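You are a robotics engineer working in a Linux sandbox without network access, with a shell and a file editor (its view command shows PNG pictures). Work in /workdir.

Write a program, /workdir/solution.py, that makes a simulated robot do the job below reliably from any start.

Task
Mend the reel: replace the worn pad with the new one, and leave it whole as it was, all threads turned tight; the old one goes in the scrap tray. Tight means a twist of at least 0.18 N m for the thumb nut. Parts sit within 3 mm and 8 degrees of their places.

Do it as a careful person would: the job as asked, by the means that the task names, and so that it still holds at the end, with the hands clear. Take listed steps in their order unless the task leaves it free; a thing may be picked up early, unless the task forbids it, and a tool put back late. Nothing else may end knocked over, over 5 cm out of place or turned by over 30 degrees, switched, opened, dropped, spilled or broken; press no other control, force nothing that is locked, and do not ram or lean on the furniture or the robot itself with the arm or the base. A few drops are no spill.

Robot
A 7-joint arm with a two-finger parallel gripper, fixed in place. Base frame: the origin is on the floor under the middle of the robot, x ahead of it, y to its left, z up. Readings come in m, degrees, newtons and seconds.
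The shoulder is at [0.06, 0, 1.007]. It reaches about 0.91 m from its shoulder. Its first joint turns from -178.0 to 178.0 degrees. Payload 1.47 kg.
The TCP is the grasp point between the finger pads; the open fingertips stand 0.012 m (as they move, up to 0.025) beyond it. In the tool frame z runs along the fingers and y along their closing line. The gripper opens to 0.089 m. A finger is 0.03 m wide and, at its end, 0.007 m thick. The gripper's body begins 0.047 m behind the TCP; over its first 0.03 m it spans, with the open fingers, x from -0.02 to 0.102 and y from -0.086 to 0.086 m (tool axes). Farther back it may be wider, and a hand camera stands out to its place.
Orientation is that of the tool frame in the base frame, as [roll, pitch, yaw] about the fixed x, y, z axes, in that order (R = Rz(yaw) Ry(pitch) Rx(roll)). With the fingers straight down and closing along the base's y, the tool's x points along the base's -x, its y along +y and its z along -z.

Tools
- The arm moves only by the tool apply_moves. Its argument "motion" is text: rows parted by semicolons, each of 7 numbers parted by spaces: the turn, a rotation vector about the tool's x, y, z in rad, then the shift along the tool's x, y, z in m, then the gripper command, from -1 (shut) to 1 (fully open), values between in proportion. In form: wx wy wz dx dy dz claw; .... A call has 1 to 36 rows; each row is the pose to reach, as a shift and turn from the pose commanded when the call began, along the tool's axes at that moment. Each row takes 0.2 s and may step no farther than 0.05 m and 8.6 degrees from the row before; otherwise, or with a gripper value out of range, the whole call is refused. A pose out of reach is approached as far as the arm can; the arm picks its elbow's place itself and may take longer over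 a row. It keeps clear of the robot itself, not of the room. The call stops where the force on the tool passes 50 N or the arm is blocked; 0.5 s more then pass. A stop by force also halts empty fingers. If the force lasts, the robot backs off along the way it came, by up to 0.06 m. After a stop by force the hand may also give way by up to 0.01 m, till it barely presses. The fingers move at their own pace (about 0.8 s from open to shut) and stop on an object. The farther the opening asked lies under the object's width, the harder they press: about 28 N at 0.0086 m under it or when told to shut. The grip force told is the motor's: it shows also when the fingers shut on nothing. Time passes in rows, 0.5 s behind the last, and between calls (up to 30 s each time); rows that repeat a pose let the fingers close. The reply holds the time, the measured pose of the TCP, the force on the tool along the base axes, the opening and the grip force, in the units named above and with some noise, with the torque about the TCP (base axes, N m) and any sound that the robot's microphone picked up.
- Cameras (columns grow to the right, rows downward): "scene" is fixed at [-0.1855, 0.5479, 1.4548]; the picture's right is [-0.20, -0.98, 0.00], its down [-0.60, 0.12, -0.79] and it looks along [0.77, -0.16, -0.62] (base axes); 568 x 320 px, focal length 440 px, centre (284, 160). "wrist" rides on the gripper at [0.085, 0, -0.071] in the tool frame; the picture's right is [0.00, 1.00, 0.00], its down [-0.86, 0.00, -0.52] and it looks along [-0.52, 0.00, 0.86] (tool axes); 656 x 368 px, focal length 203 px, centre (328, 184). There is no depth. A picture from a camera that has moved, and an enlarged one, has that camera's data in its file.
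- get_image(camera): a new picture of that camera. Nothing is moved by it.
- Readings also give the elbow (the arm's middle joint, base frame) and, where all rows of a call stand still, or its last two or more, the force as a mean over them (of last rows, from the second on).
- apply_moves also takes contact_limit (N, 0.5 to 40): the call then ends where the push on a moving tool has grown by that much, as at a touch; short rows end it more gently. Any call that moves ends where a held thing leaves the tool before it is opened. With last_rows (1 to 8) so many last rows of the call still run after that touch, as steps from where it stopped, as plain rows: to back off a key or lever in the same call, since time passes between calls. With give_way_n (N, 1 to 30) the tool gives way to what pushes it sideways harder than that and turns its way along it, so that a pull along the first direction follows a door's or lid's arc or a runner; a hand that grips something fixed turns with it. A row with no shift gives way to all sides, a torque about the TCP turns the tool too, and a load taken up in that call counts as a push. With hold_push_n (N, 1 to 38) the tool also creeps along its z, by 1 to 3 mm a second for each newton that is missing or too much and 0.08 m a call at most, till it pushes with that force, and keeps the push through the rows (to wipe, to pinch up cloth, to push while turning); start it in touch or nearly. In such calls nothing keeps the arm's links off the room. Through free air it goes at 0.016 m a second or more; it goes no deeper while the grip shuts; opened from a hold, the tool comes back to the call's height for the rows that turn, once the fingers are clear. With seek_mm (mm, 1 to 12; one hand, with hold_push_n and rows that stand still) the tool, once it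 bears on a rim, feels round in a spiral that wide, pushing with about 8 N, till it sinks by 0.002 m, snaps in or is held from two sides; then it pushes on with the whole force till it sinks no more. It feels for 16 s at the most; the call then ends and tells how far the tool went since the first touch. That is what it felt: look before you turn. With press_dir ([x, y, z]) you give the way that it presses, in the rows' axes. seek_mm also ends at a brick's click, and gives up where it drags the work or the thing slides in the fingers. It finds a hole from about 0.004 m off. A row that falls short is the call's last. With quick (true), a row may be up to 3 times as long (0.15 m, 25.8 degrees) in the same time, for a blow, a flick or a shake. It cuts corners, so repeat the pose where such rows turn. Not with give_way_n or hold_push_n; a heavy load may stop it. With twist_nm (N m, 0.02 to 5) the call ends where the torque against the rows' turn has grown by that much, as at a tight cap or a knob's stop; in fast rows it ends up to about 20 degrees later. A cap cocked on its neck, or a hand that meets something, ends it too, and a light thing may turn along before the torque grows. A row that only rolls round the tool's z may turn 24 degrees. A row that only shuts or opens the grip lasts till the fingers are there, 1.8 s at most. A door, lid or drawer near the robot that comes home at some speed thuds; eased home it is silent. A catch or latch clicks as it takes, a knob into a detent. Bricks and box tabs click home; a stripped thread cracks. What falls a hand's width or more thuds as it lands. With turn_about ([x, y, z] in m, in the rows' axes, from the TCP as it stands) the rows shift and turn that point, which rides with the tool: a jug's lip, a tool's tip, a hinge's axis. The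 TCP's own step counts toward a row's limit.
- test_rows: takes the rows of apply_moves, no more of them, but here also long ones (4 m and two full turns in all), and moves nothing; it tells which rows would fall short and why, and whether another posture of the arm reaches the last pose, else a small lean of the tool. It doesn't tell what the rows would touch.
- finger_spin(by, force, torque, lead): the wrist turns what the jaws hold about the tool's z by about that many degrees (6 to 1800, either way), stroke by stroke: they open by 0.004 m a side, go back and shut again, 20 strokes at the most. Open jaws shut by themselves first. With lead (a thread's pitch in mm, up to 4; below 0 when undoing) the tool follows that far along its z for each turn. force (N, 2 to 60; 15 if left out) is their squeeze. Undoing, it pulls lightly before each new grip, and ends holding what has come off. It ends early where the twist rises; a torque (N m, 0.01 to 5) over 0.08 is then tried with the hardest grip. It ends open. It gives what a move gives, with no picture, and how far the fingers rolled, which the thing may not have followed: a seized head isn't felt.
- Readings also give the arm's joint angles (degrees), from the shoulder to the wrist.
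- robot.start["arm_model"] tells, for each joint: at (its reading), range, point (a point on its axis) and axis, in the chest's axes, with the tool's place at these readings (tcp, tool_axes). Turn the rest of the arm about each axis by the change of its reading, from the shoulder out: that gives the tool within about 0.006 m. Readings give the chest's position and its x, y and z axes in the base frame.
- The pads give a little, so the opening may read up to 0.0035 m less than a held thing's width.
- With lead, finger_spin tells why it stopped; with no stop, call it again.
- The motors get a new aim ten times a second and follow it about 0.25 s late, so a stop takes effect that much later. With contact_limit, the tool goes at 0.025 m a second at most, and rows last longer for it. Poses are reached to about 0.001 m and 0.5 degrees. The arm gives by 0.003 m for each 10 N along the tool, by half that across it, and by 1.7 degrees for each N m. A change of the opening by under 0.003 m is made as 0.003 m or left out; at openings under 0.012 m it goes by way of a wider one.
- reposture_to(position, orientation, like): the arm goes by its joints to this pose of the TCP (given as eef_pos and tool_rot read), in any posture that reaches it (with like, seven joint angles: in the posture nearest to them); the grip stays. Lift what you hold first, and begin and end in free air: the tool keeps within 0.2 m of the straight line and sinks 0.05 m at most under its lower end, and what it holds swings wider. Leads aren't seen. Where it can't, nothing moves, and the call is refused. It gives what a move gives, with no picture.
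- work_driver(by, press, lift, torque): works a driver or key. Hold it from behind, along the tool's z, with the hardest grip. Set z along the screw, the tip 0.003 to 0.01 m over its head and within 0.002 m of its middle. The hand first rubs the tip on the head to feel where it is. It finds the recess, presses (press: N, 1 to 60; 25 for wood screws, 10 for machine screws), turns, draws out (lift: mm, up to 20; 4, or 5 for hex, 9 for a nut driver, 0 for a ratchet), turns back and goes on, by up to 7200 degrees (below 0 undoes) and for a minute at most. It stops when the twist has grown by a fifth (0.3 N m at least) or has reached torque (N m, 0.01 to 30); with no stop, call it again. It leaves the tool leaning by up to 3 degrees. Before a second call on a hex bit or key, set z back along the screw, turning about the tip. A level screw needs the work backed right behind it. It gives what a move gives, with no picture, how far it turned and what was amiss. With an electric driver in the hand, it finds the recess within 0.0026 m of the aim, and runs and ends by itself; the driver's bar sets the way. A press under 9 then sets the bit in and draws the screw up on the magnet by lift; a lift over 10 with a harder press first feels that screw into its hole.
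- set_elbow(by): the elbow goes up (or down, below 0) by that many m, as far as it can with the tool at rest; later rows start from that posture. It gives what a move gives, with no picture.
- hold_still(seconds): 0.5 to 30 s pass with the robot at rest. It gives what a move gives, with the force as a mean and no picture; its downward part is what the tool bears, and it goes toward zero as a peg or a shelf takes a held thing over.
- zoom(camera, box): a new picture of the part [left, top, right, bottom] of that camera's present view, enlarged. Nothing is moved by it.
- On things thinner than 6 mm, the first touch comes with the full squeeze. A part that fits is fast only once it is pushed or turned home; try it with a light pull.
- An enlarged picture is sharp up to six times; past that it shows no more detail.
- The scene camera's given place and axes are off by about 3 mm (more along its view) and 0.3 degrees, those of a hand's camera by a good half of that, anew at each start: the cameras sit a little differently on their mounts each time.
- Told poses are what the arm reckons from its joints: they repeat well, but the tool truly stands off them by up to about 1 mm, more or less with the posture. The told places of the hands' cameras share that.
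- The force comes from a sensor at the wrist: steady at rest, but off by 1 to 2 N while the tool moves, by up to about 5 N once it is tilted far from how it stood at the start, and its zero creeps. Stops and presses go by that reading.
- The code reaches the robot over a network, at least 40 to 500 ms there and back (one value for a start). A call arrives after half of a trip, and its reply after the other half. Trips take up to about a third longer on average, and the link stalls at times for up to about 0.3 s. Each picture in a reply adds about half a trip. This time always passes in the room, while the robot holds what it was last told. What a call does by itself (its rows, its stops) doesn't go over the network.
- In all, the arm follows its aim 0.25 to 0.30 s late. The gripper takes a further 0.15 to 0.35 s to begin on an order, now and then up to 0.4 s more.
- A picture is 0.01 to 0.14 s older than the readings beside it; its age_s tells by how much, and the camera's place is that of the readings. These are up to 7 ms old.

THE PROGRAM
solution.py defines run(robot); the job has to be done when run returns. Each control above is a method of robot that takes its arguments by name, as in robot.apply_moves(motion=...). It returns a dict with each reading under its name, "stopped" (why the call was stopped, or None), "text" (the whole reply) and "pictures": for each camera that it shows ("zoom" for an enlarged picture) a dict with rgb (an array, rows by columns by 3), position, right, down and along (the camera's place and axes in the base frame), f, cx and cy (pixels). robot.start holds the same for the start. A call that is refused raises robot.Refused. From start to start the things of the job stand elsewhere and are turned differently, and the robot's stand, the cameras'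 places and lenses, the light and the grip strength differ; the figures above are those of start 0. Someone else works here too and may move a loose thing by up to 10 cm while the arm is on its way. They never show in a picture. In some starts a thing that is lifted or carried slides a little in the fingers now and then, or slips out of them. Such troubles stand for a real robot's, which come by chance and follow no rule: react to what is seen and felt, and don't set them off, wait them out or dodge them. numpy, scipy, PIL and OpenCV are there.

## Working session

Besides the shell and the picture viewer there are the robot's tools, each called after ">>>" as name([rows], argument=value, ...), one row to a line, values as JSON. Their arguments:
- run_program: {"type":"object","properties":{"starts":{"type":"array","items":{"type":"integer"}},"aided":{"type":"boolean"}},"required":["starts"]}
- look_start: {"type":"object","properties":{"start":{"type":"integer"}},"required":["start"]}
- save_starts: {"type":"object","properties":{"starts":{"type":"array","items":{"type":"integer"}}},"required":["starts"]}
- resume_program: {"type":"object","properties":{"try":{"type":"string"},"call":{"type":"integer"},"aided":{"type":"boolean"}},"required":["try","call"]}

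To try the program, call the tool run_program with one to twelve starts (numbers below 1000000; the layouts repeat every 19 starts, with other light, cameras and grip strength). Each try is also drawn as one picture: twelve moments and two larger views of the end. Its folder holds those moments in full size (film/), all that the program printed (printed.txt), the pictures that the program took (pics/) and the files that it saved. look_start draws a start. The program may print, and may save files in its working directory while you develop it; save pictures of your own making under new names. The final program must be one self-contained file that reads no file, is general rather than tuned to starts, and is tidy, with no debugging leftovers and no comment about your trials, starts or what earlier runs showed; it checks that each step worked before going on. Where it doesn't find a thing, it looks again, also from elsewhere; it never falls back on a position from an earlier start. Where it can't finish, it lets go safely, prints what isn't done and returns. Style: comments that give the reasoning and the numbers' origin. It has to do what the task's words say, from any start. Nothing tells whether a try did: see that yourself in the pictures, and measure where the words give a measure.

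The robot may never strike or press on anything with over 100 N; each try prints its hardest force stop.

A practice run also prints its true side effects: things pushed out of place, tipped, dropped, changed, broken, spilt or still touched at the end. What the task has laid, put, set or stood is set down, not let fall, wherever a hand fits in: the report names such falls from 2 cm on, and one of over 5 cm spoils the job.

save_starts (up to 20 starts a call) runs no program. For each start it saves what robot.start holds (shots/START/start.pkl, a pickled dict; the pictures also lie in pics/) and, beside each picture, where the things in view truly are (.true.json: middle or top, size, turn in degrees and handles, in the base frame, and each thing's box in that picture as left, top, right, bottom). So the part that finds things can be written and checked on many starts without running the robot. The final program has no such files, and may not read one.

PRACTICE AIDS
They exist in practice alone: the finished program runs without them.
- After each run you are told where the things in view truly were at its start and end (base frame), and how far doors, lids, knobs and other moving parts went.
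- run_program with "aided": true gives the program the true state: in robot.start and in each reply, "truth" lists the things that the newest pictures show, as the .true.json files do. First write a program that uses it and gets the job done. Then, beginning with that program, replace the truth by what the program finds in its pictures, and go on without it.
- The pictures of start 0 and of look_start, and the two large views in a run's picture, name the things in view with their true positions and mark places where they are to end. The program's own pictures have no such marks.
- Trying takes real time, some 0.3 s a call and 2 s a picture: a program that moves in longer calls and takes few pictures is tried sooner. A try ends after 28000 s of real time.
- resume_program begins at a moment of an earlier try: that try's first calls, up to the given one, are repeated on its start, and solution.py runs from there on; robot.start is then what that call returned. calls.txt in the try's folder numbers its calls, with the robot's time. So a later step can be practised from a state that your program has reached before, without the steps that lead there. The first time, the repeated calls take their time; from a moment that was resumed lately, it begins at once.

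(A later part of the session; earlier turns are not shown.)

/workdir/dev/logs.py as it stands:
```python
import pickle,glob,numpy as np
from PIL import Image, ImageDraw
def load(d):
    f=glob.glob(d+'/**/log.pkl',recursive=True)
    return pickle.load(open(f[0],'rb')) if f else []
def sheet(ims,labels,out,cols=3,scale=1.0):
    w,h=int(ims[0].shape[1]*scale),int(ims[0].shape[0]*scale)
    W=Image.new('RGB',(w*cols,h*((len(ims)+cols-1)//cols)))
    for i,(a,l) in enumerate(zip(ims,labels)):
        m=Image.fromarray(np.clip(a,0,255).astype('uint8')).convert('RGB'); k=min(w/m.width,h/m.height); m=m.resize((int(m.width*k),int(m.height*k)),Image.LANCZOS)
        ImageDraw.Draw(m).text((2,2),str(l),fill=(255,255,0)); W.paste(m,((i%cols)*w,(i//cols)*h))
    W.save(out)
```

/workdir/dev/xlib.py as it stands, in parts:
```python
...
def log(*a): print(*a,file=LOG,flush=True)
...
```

```bash
cd /workdir; cat dev/rect.py; cat > /tmp/v2.py <<'E'
import sys,glob; sys.path.insert(0,'dev')
from logs import *
ims=[];labs=[]
for d in sorted(glob.glob('runs/009_*')):
    L=load(d); l=[l for l in L if l['tag']=='survey'][0]
    ims.append(l['pic']['rgb']); labs.append(d[-7:])
sheet(ims,labs,'m1.png',3,1.0)
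E
python /tmp/v2.py; python - <<'E'
import json,glob,numpy as np
for s in range(19):
    T={}
    for f in glob.glob(f'/workdir/shots/{s}/**/*.true.json',recursive=True):
        j=json.load(open(f))
        for t in (j if isinstance(j,list) else j.get('things',j)):
            if isinstance(t,dict) and 'centre' in t: T[t['name']]=t
    if s==0: print(list(T))
    c=np.array(T['thumb nut']['centre'][:2]); U=np.array([-.7071,.7071]); V=np.array([.7071,.7071])
    sh=np.array([.06,0])
    f=lambda n:(np.round([(np.array(T[n]['centre'][:2])-sh)@U,(np.array(T[n]['centre'][:2])-sh)@V],2).tolist() if n in T else None)
    print(s,'reel uv',f('thumb nut'),'r %.2f'%np.linalg.norm(c-sh),'yaw',T['reel base']['yaw'],'pad',f('new pad'),'tray',f('scrap tray'))
E
```

```text
import numpy as np, cv2
def project(c,P):
    d=np.asarray(P)-c['position']; z=d@c['along']
    return np.stack([c['cx']+c['f']*(d@c['right'])/z, c['cy']+c['f']*(d@c['down'])/z],-1)
def rectify(c,o,ex,ey,n,res):
    a=(np.arange(n[0])-n[0]/2)*res; b=(np.arange(n[1])-n[1]/2)*res
    P=np.asarray(o)+a[None,:,None]*ex+b[:,None,None]*ey
    uv=(project(c,P)-0.5).astype('float32')
    return cv2.remap(c['rgb'],uv[...,0],uv[...,1],cv2.INTER_LINEAR)
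['reel base', 'new pad', 'white reel flange', 'satin ribbon roll', 'blue reel flange', 'thumb nut', 'flower center', 'scrap tray', 'leaf pair']
0 reel uv [0.13, 0.67] r 0.68 yaw -80.0 pad [-0.04, 0.66] tray [-0.17, 0.6]
1 reel uv [0.12, 0.61] r 0.62 yaw -19.0 pad [-0.1, 0.48] tray None
2 reel uv [0.11, 0.64] r 0.65 yaw -52.0 pad [0.26, 0.52] tray [-0.07, 0.47]
3 reel uv [0.12, 0.51] r 0.53 yaw -46.0 pad [-0.02, 0.48] tray None
4 reel uv [0.16, 0.49] r 0.52 yaw -83.0 pad [-0.0, 0.62] tray None
5 reel uv [0.23, 0.61] r 0.65 yaw -45.0 pad [-0.01, 0.67] tray [-0.11, 0.51]
6 reel uv [0.04, 0.55] r 0.55 yaw -45.0 pad [-0.22, 0.47] tray None
7 reel uv [0.32, 0.48] r 0.58 yaw -15.0 pad [0.09, 0.55] tray [-0.07, 0.47]
8 reel uv [0.18, 0.58] r 0.61 yaw -27.0 pad [0.01, 0.5] tray [-0.14, 0.55]
9 reel uv [0.17, 0.42] r 0.46 yaw -107.0 pad [-0.21, 0.36] tray [-0.08, 0.5]
10 reel uv [0.2, 0.53] r 0.57 yaw -40.0 pad [-0.07, 0.49] tray [-0.01, 0.64]
11 reel uv [0.02, 0.68] r 0.68 yaw -60.0 pad [-0.17, 0.43] tray [-0.17, 0.63]
12 reel uv [0.01, 0.41] r 0.41 yaw -109.0 pad [-0.13, 0.33] tray None
13 reel uv [0.04, 0.67] r 0.67 yaw -63.0 pad [-0.28, 0.58] tray None
14 reel uv [0.21, 0.45] r 0.50 yaw -57.0 pad [0.07, 0.46] tray [-0.08, 0.51]
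15 reel uv [0.18, 0.51] r 0.55 yaw -17.0 pad [-0.04, 0.39] tray None
16 reel uv [0.24, 0.41] r 0.47 yaw -27.0 pad [0.08, 0.41] tray None
17 reel uv [0.17, 0.67] r 0.69 yaw 25.0 pad [0.1, 0.5] tray None
18 reel uv [0.04, 0.55] r 0.55 yaw 1.0 pad [-0.13, 0.47] tray [-0.15, 0.62]
```

View /workdir/m1.png

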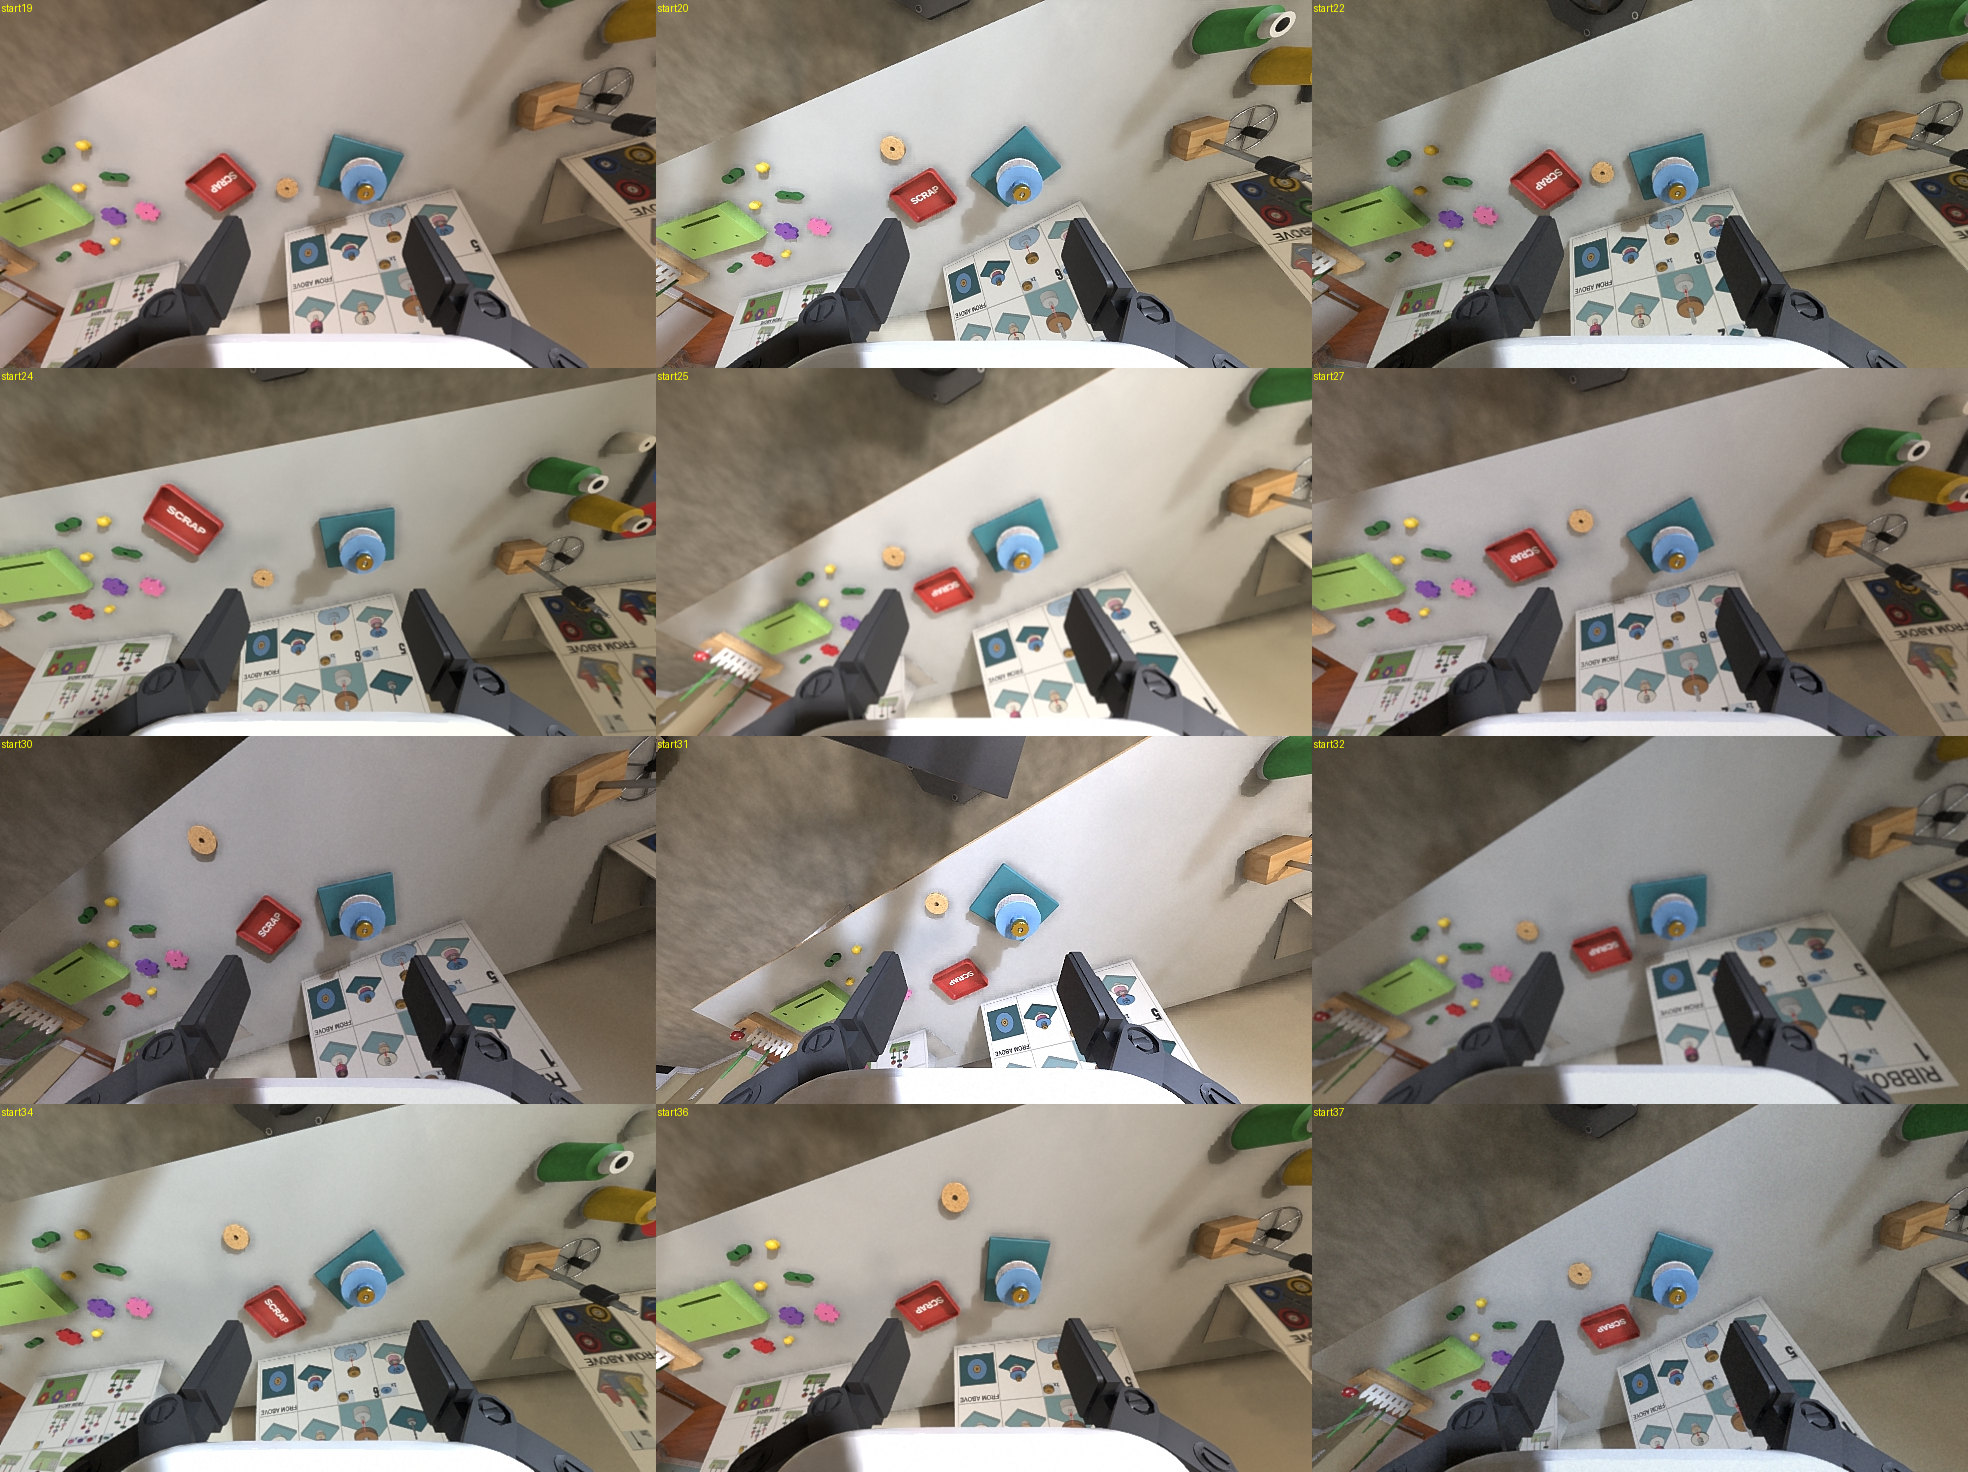

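```bash
cd /workdir; cat > dev/free.py <<'E'
import numpy as np, cv2
TABLE=0.74; CELL=0.003; SPAN=0.48
def project(c,P):
    d=np.asarray(P)-c['position']; z=np.maximum(d@c['along'],1e-3)
    return np.stack([c['cx']+c['f']*(d@c['right'])/z, c['cy']+c['f']*(d@c['down'])/z],-1)
def grid(xy,span,cell,z):
    a=np.arange(-span,span+1e-9,cell)
    return np.stack(np.broadcast_arrays(xy[0]+a[None,:],xy[1]+a[:,None],z),-1)
def sample(im,uv,border=0):
    uv=(uv-0.5).astype('float32')
    return cv2.remap(im,uv[...,0],uv[...,1],cv2.INTER_LINEAR,borderMode=cv2.BORDER_CONSTANT,borderValue=(border,)*3)
def free_map(pic,reel):
    rgb=cv2.GaussianBlur(pic['rgb'].astype('float32'),(0,0),1.0)
    L=np.log(rgb+8)
    gx=cv2.Sobel(L,cv2.CV_32F,1,0)/8; gy=cv2.Sobel(L,cv2.CV_32F,0,1)/8
    edge=np.sqrt((gx**2+gy**2).max(-1))
    P=grid(reel,SPAN,CELL,TABLE); uv=project(pic,P)
    E=sample(edge,uv,1); C=sample(L,uv)
    d=np.linalg.norm(P[...,:2]-reel[:2],axis=-1)
    ring=(d>0.1)&(d<0.2)&(E<0.01)
    ch=C-C.mean(-1,keepdims=True)
    tab=np.median(ch[ring],0); lum=np.median(C.mean(-1)[ring])
    ok=(E<0.03)&(np.linalg.norm(ch-tab,axis=-1)<0.16)&(C.mean(-1)>lum-0.6)
    ok=cv2.erode(ok.astype('uint8'),np.ones((3,3),'uint8'))
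    n,lab=cv2.connectedComponents(ok,connectivity=4)
    cnt=np.bincount(lab[ring],minlength=n); cnt[0]=0
    free=lab==cnt.argmax()
    return P,free,sample(pic['rgb'],uv),E
if __name__=='__main__':
    import sys,glob; sys.path.insert(0,'dev')
    from logs import *
    ims=[];labs=[]
    for d in sorted(glob.glob('runs/009_*'))+sorted(glob.glob('runs/008_*')):
        L=load(d); l=[l for l in L if l['tag']=='survey'][0]
        c=np.array(l['truth']['thumb nut']['centre'])
        P,free,im,E=free_map(l['pic'],c)
        im=im.copy().astype(float); im[free]=im[free]*0.6+np.array([0,100,0])
        r=np.linalg.norm(P[...,:2]-[0.06,0],axis=-1); im[abs(r-0.66)<0.002]=255
        ims.append(im[::-1]); labs.append(d[-7:])
    sheet(ims,labs,'m1.png',6,1.0)
E
python dev/free.py
```

```text
(no output)
```

View /workdir/m1.png

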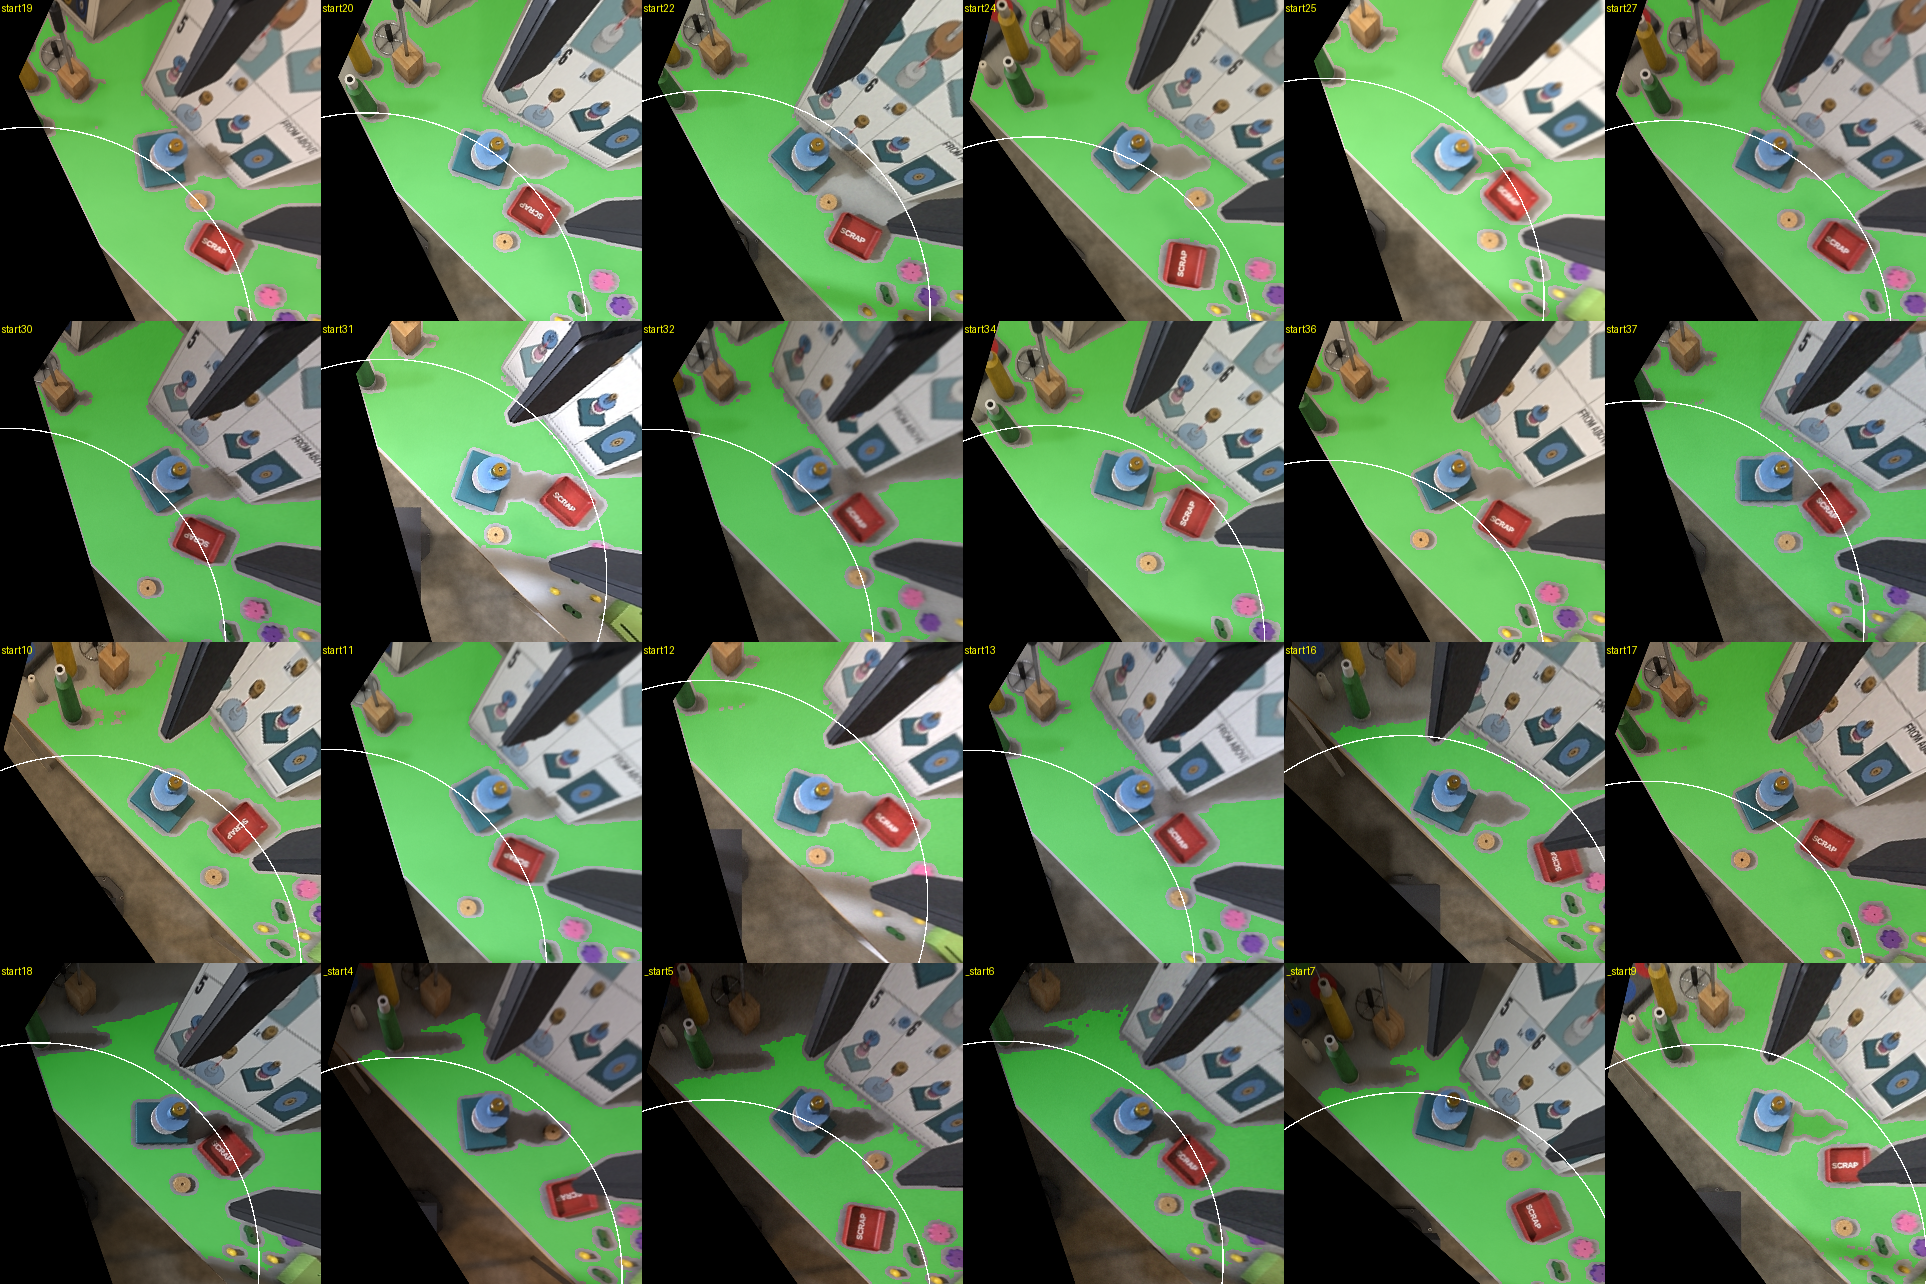

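```bash
cd /workdir; cat dev/mk.sh; cat > dev/plan.py <<'E'
SHOULDER=np.array([0.06,0.0])
def plan_spots(P,free,reel,others,parts):
    xy=P[...,:2]
    room=cv2.distanceTransform(np.pad(free,1).astype('uint8'),cv2.DIST_L2,5)[1:-1,1:-1]*CELL
    d=np.linalg.norm(xy-reel[:2],axis=-1)
    known=d<0.125
    for o,r in others: known|=np.linalg.norm(xy-o[:2],axis=-1)<r
    far=cv2.distanceTransform(np.pad(free|known,1).astype('uint8'),cv2.DIST_L2,5)[1:-1,1:-1]*CELL
    rad=np.linalg.norm(xy-SHOULDER,axis=-1)
    cost=d+4*np.maximum(0,0.095-far)+2*np.maximum(0,rad-0.61)
    ok=(d>0.14)&(rad>0.28)&(rad<0.665)
    s=np.s_[::3,::3]; xy,room,cost,ok=xy[s].reshape(-1,2),room[s].ravel(),cost[s].ravel(),ok[s].ravel()
    import itertools
    best=None
    for order in itertools.permutations(parts):
        spots={};tot=0
        for k in order:
            r,need=parts[k]; m=ok&(room>need+0.006)
            for j,q in spots.items(): m&=np.linalg.norm(xy-q,axis=1)>max(need+parts[j][0],r+parts[j][1])+0.018
            if not m.any(): tot=1e9;break
            i=np.flatnonzero(m)[cost[m].argmin()]; spots[k]=xy[i]; tot+=cost[i]
        if best is None or tot<best[0]: best=(tot,spots)
    return best
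NEED={'nut':(0.015,0.030),'blue':(0.042,0.042),'roll':(0.028,0.045),'white':(0.042,0.042)}
E
sed -i 's/lum-0.6/lum-0.9/' dev/free.py
cat > /tmp/v3.py <<'E'
import sys,glob,time; sys.path.insert(0,'dev')
from logs import *
from free import *
exec(open('dev/plan.py').read())
ims=[];labs=[]
for d in sorted(glob.glob('runs/009_*'))+sorted(glob.glob('runs/008_*')):
    L=load(d); l=[l for l in L if l['tag']=='survey'][0]
    T=lambda n:np.array(l['truth'][n]['centre']); c=T('thumb nut')
    t0=time.time(); P,free,im,E=free_map(l['pic'],c)
    tot,spots=plan_spots(P,free,c,[(T('new pad'),0.05),(T('scrap tray'),0.1)],NEED)
    im=im.copy().astype(float); im[free]=im[free]*0.7+np.array([0,60,0])
    for k,q in spots.items(): im[np.linalg.norm(P[...,:2]-q,axis=-1)<NEED[k][0]]=dict(nut=(255,200,0),blue=(0,0,255),roll=(255,0,255),white=(255,255,255))[k]
    ims.append(im[::-1]); labs.append(d[-7:]+' %.2f %.2fs'%(tot,time.time()-t0))
sheet(ims,labs,'m1.png',6,1.0)
E
python /tmp/v3.py
```

```text
#!/bin/bash
cat /workdir/dev/xlib.py "$1" > /workdir/solution.pyTraceback (most recent call last):
  File "/tmp/v3.py", line 10, in <module>
    tot,spots=plan_spots(P,free,c,[(T('new pad'),0.05),(T('scrap tray'),0.1)],NEED)
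                                                        ~^^^^^^^^^^^^^^
  File "/tmp/v3.py", line 8, in <lambda>
    T=lambda n:np.array(l['truth'][n]['centre']); c=T('thumb nut')
                        ~~~~~~~~~~^^^
KeyError: 'scrap tray'
```

View /workdir/m1.png

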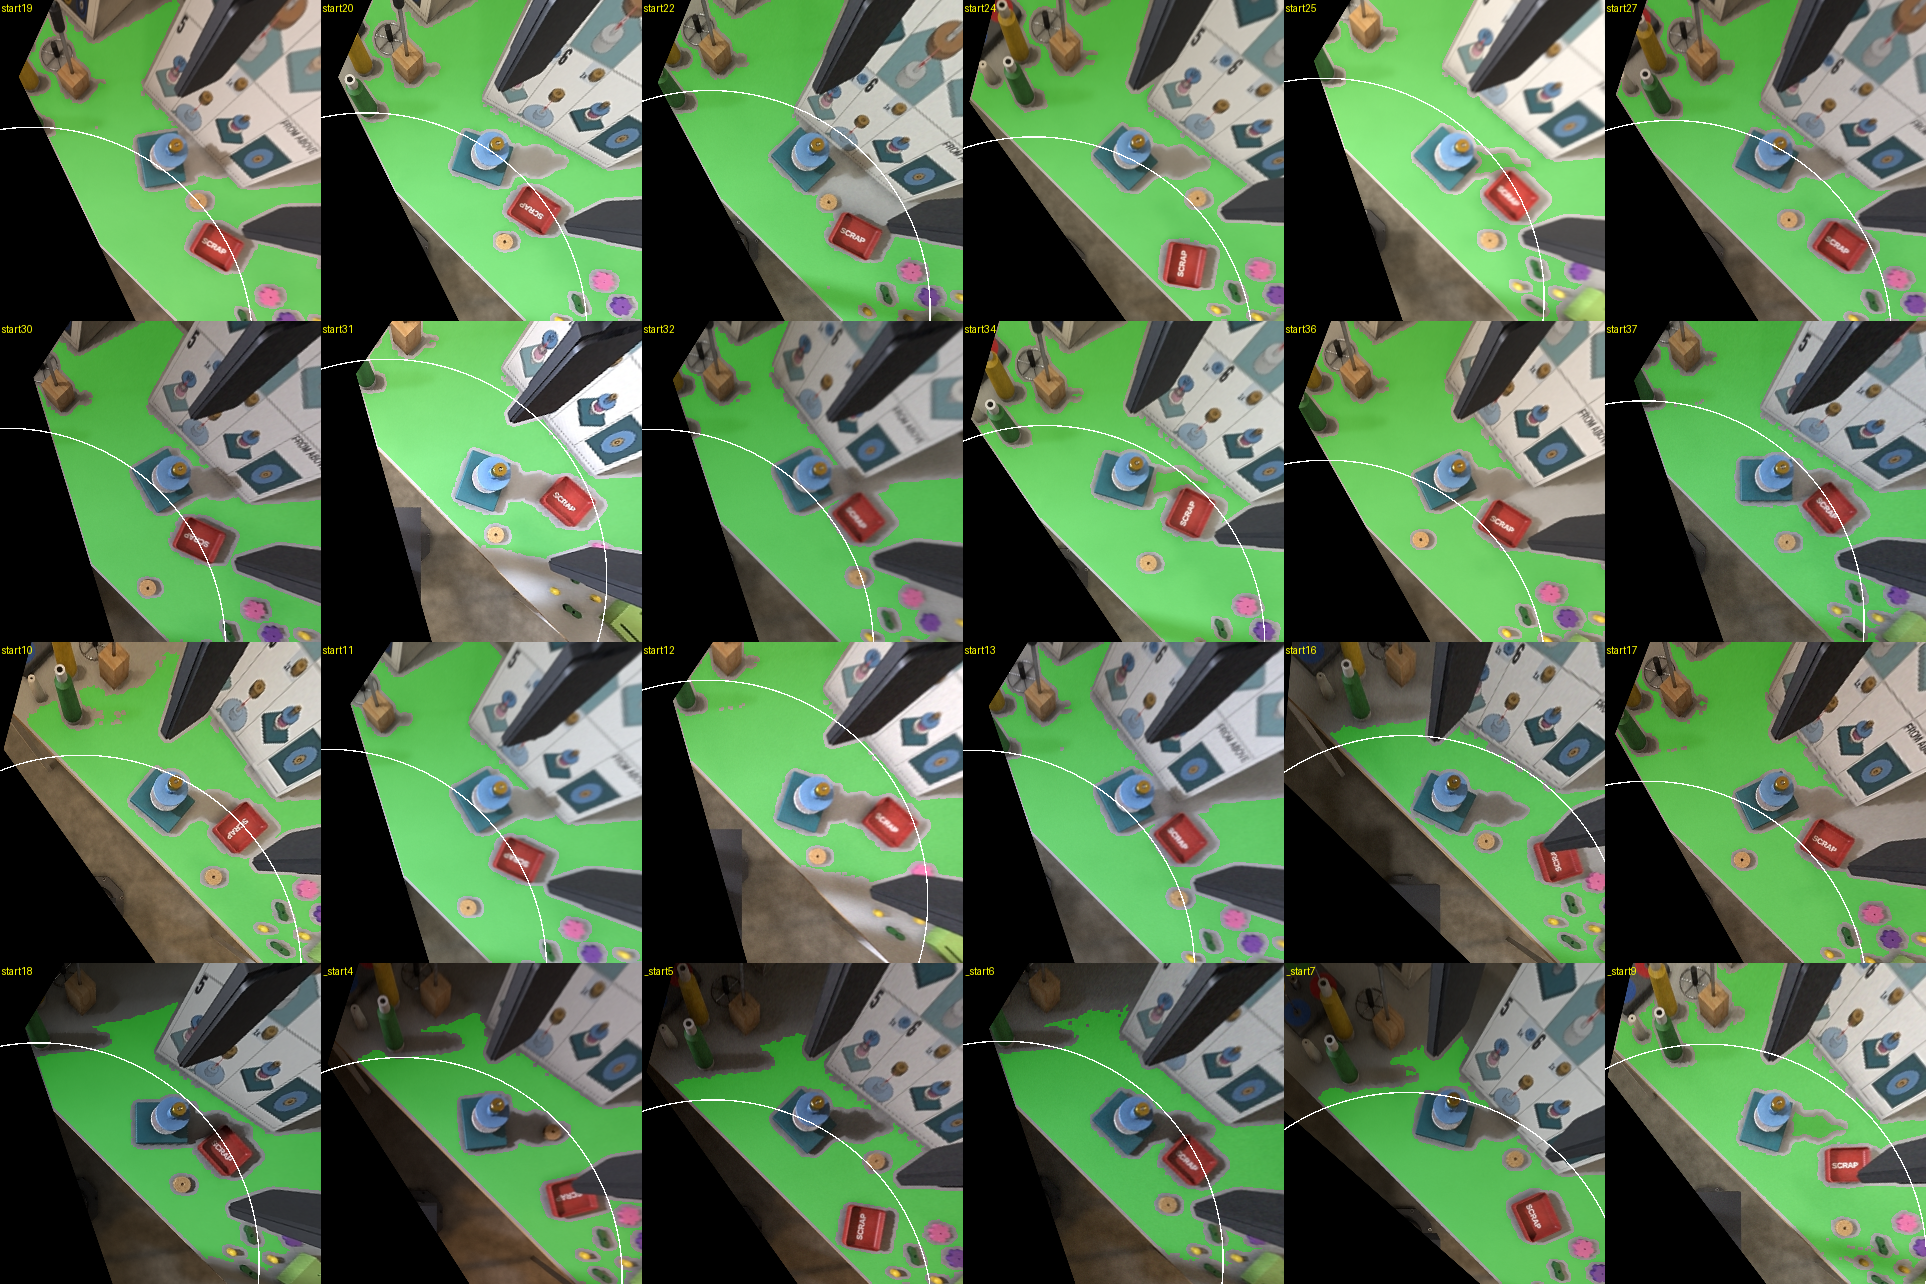

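```bash
cd /workdir; sed -i "s/T=lambda n:np.array(l\['truth'\]\[n\]\['centre'\])/T=lambda n:np.array(([m for m in L if n in m['truth']]+[dict(truth={n:dict(centre=[9,9,9])})])[0]['truth'][n]['centre'])/" /tmp/v3.py; python /tmp/v3.py
```

```text
(no output)
```

View /workdir/m1.png

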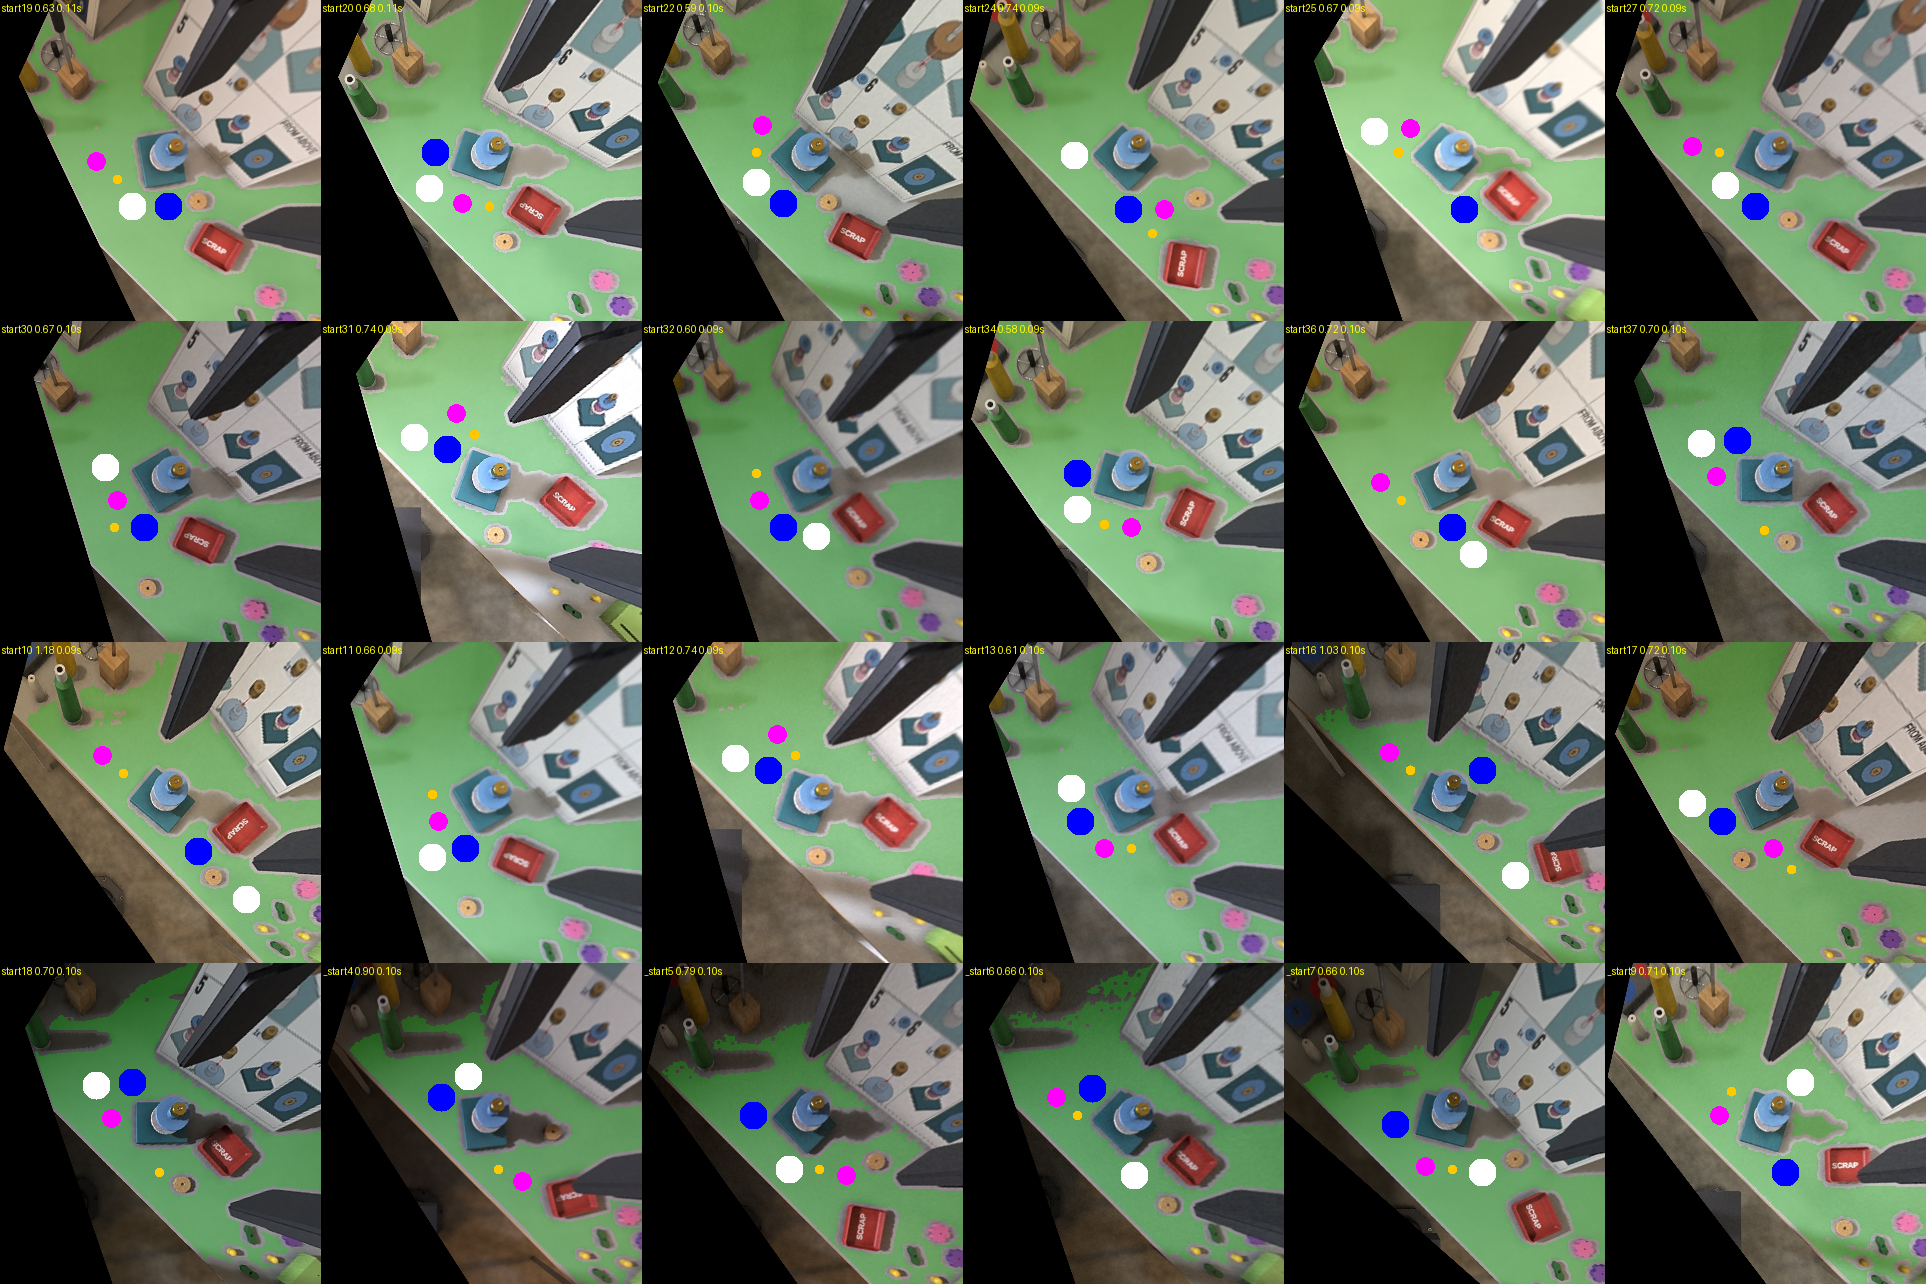

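```bash
cd /workdir; cat > dev/harness.py <<'E'
import pickle, time, traceback
import numpy as _np
class Spy:
    """wraps the robot in practice: logs calls, keeps pictures with the truth"""
    def __init__(s,robot):
        s.r=robot; s.start=robot.start; s.Refused=robot.Refused; s.n=0; s.truth={}; s.pics=[]; s.tag=''; s.last=robot.start
        s.f=open('log.txt','w'); s.note(robot.start)
        for cam,p in robot.start.get('pictures',{}).items(): s.keep('start',cam,p)
    def log(s,*a): print(*a,file=s.f,flush=True)
    def note(s,r):
        for t in r.get('truth',[]) or []:
            if 'centre' in t: s.truth[t['name']]=dict(t,n=s.n)
    def keep(s,tag,cam,p):
        from scipy.spatial.transform import Rotation
        s.pics.append(dict(tag=tag,cam=cam,n=s.n,pic=p,p=_np.array(s.last['eef_pos']),R=Rotation.from_euler('xyz',s.last['tool_rot'],degrees=True).as_matrix(),gap=s.last['finger_gap'],truth=dict(s.truth)))
    def __getattr__(s,name):
        def call(**kw):
            t0=time.time(); r=getattr(s.r,name)(**kw); s.n+=1; s.note(r); dt=time.time()-t0
            if 'eef_pos' in r: s.last=r
            if name in('zoom','get_image'):
                for p in r['pictures'].values(): s.keep(s.tag,kw['camera'],p)
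                s.log(s.n,name,s.tag)
            elif name=='test_rows': s.log(s.n,name,r['text'][:300])
            else:
                extra=[l[:110] for l in r['text'].split('\n') if not l.startswith(('time_s','eef_pos','tool_rot','contact_force','ft_torque','finger_gap','gripper_force','joint angles','elbow','chest','joints allow','mean force','stopped'))]
                s.log(s.n,'[%.0fs]'%dt,name if name!='apply_moves' else 'mv%d'%(kw['motion'].count(';')+1),{k:v for k,v in kw.items() if k!='motion'} or '','t',r.get('time_s'),r.get('eef_pos'),r.get('tool_rot'),'F',r.get('contact_force'),'T',r.get('ft_torque'),'gap',r.get('finger_gap'),r.get('gripper_force'),'j7',r['joint angles'][6],('STOP '+r['stopped'][8:70]) if r['stopped'] else '',extra or '')
            return r
        return call
    def T(s,name): return _np.array(s.truth[name]['centre'])
    def show(s):
        for k,t in s.truth.items():
            if any(w in k for w in('reel','pad','roll','nut','tray')): s.log('   ',k,t['centre'],t['yaw'],t['tilt'],t['foot_top_z'],t['n'])
    def dump(s): pickle.dump(s.pics,open('log.pkl','wb'))
E
cat > dev/arm.py <<'E'
import itertools
import numpy as np, cv2
from scipy.spatial.transform import Rotation
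UP=np.array([0,0,1.]); SHOULDER=np.array([0.06,0.0])
def at(xy,z): return np.array([xy[0],xy[1],z],float)
def unit(deg): return np.array([np.cos(np.radians(deg)),np.sin(np.radians(deg)),0.])
def bearing(p): return np.degrees(np.arctan2(p[1]-SHOULDER[1],p[0]-SHOULDER[0]))
def down(heading,lean=0.): return Rotation.from_euler('yxz',[lean,180,heading],degrees=True).as_matrix()
def tip(gap): return 0.012-0.04204+np.sqrt(0.055**2-(gap/2-0.0089)**2)
class Arm:
    def __init__(s,robot):
        s.robot=robot; s.read=robot.start; s.claw=s.gap/0.089*2-1; s.aim,s.axes=s.p,s.R
    p=property(lambda s:np.array(s.read['eef_pos']))
    R=property(lambda s:Rotation.from_euler('xyz',s.read['tool_rot'],degrees=True).as_matrix())
    gap=property(lambda s:s.read['finger_gap'])
    @property
    def heading(s):
        b=bearing(s.aim); h=np.degrees(np.arctan2(s.axes[0,1],-s.axes[1,1]))
        return b+(h-b+180)%360-180
    @property
    def lean(s): return np.degrees(np.arctan2(s.axes[2,0],-s.axes[2,2]))
    def send(s,rows,gap=None,**options):
        if gap is not None: s.claw=float(np.clip(gap/0.089*2-1,-1,1))
        text='; '.join(' '.join('%.5f'%v for v in (*row,s.claw)) for row in rows)
        s.read=s.robot.apply_moves(motion=text,**options)
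        end=np.asarray(rows[-1],float); goal=s.aim+s.axes@end[3:]; axes=s.axes@Rotation.from_rotvec(end[:3]).as_matrix()
        stop=s.read['stopped']
        off=Rotation.from_matrix(axes.T@s.R).as_rotvec()
        if stop and "row's line" in stop and not end[:3].any():
            way=(goal-s.aim)/np.linalg.norm(goal-s.aim); s.aim=s.aim+way*((s.p-s.aim)@way)
        elif stop or 'out of reach' in s.read['text']: s.aim,s.axes=s.p,s.R
        elif 'hold_push_n' in options: s.aim,s.axes=(s.p if 'seek_mm' in options else at(goal,s.p[2])),axes
        elif np.linalg.norm(s.read['contact_force'])>2.5: s.aim,s.axes=goal,axes
        else: s.aim,s.axes=goal+0.3*(s.p-goal),axes@Rotation.from_rotvec(0.3*off).as_matrix()
        return not stop
    def move(s,*points,heading=None,lean=0.,step=0.04,**options):
        path=np.array([s.aim,*points]); h0,l0=s.heading,s.lean; h1=h0 if heading is None else heading
        along=np.r_[0,np.cumsum(np.linalg.norm(np.diff(path,axis=0),axis=1)+1e-6)]
        per=min(step/along[-1],7.5/(np.hypot(h1-h0,lean-l0)+1e-6))
        ts=np.concatenate([np.linspace(a,b,int(np.ceil((b-a)/per))+1)[1:] for a,b in zip(along[:-1]/along[-1],along[1:]/along[-1])])
        size=36 if abs(h1-h0)<170 else 22
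        for part in np.array_split(ts,int(np.ceil(len(ts)/size))):
            rows=[]
            for t in part:
                p=np.array([np.interp(t*along[-1],along,c) for c in path.T]); R=down(h0+t*(h1-h0),l0+t*(lean-l0))
                rows.append([*Rotation.from_matrix(s.axes.T@R).as_rotvec(),*(s.axes.T@(p-s.aim))])
            if not s.send(rows,**options): return False
        return True
    def feel(s,to,force,step=0.004):
        d=s.axes.T@(to-s.aim); n=int(min(36,np.ceil(np.linalg.norm(d)/step)))
        return not s.send([[0,0,0,*(d*i/n)] for i in range(1,n+1)],contact_limit=force)
    def grip(s,gap): return s.send([[0]*6],gap=gap)
    def turn(s,deg,sink=0.,gap=None,step=22.6,**options):
        n=int(np.ceil(abs(deg)/step))
        return s.send([[0,0,np.radians(deg)*i/n,0,0,sink*i/n] for i in range(0 if gap is not None else 1,n+1)],gap=gap,**options)
    def camera(s):
        R=s.R
        return dict(position=s.p+R@[0.085,0,-0.071],right=R@[0,1,0],down=R@[-0.8566,0,-0.516],along=R@[-0.516,0,0.8566],f=203.1,cx=328,cy=184)
E
python - <<'E'
exec(open('/workdir/dev/arm.py').read())
for h,l in((30,0),(150,20),(-100,-30)):
    R=down(h,l); print(np.round(R[:,0],2),np.round(R[:,1],2),np.round(R[:,2],2),np.degrees(np.arctan2(R[0,1],-R[1,1])),np.degrees(np.arctan2(R[2,0],-R[2,2])))
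E
```

```text
[0.87 0.5  0.  ] [ 0.5  -0.87  0.  ] [ 0. -0. -1.] 29.999999999999996 0.0
[-0.81  0.47  0.34] [0.5  0.87 0.  ] [-0.3   0.17 -0.94] 150.0 19.999999999999996
[-0.15 -0.85 -0.5 ] [-0.98  0.17  0.  ] [ 0.09  0.49 -0.87] -100.0 -29.999999999999996
```

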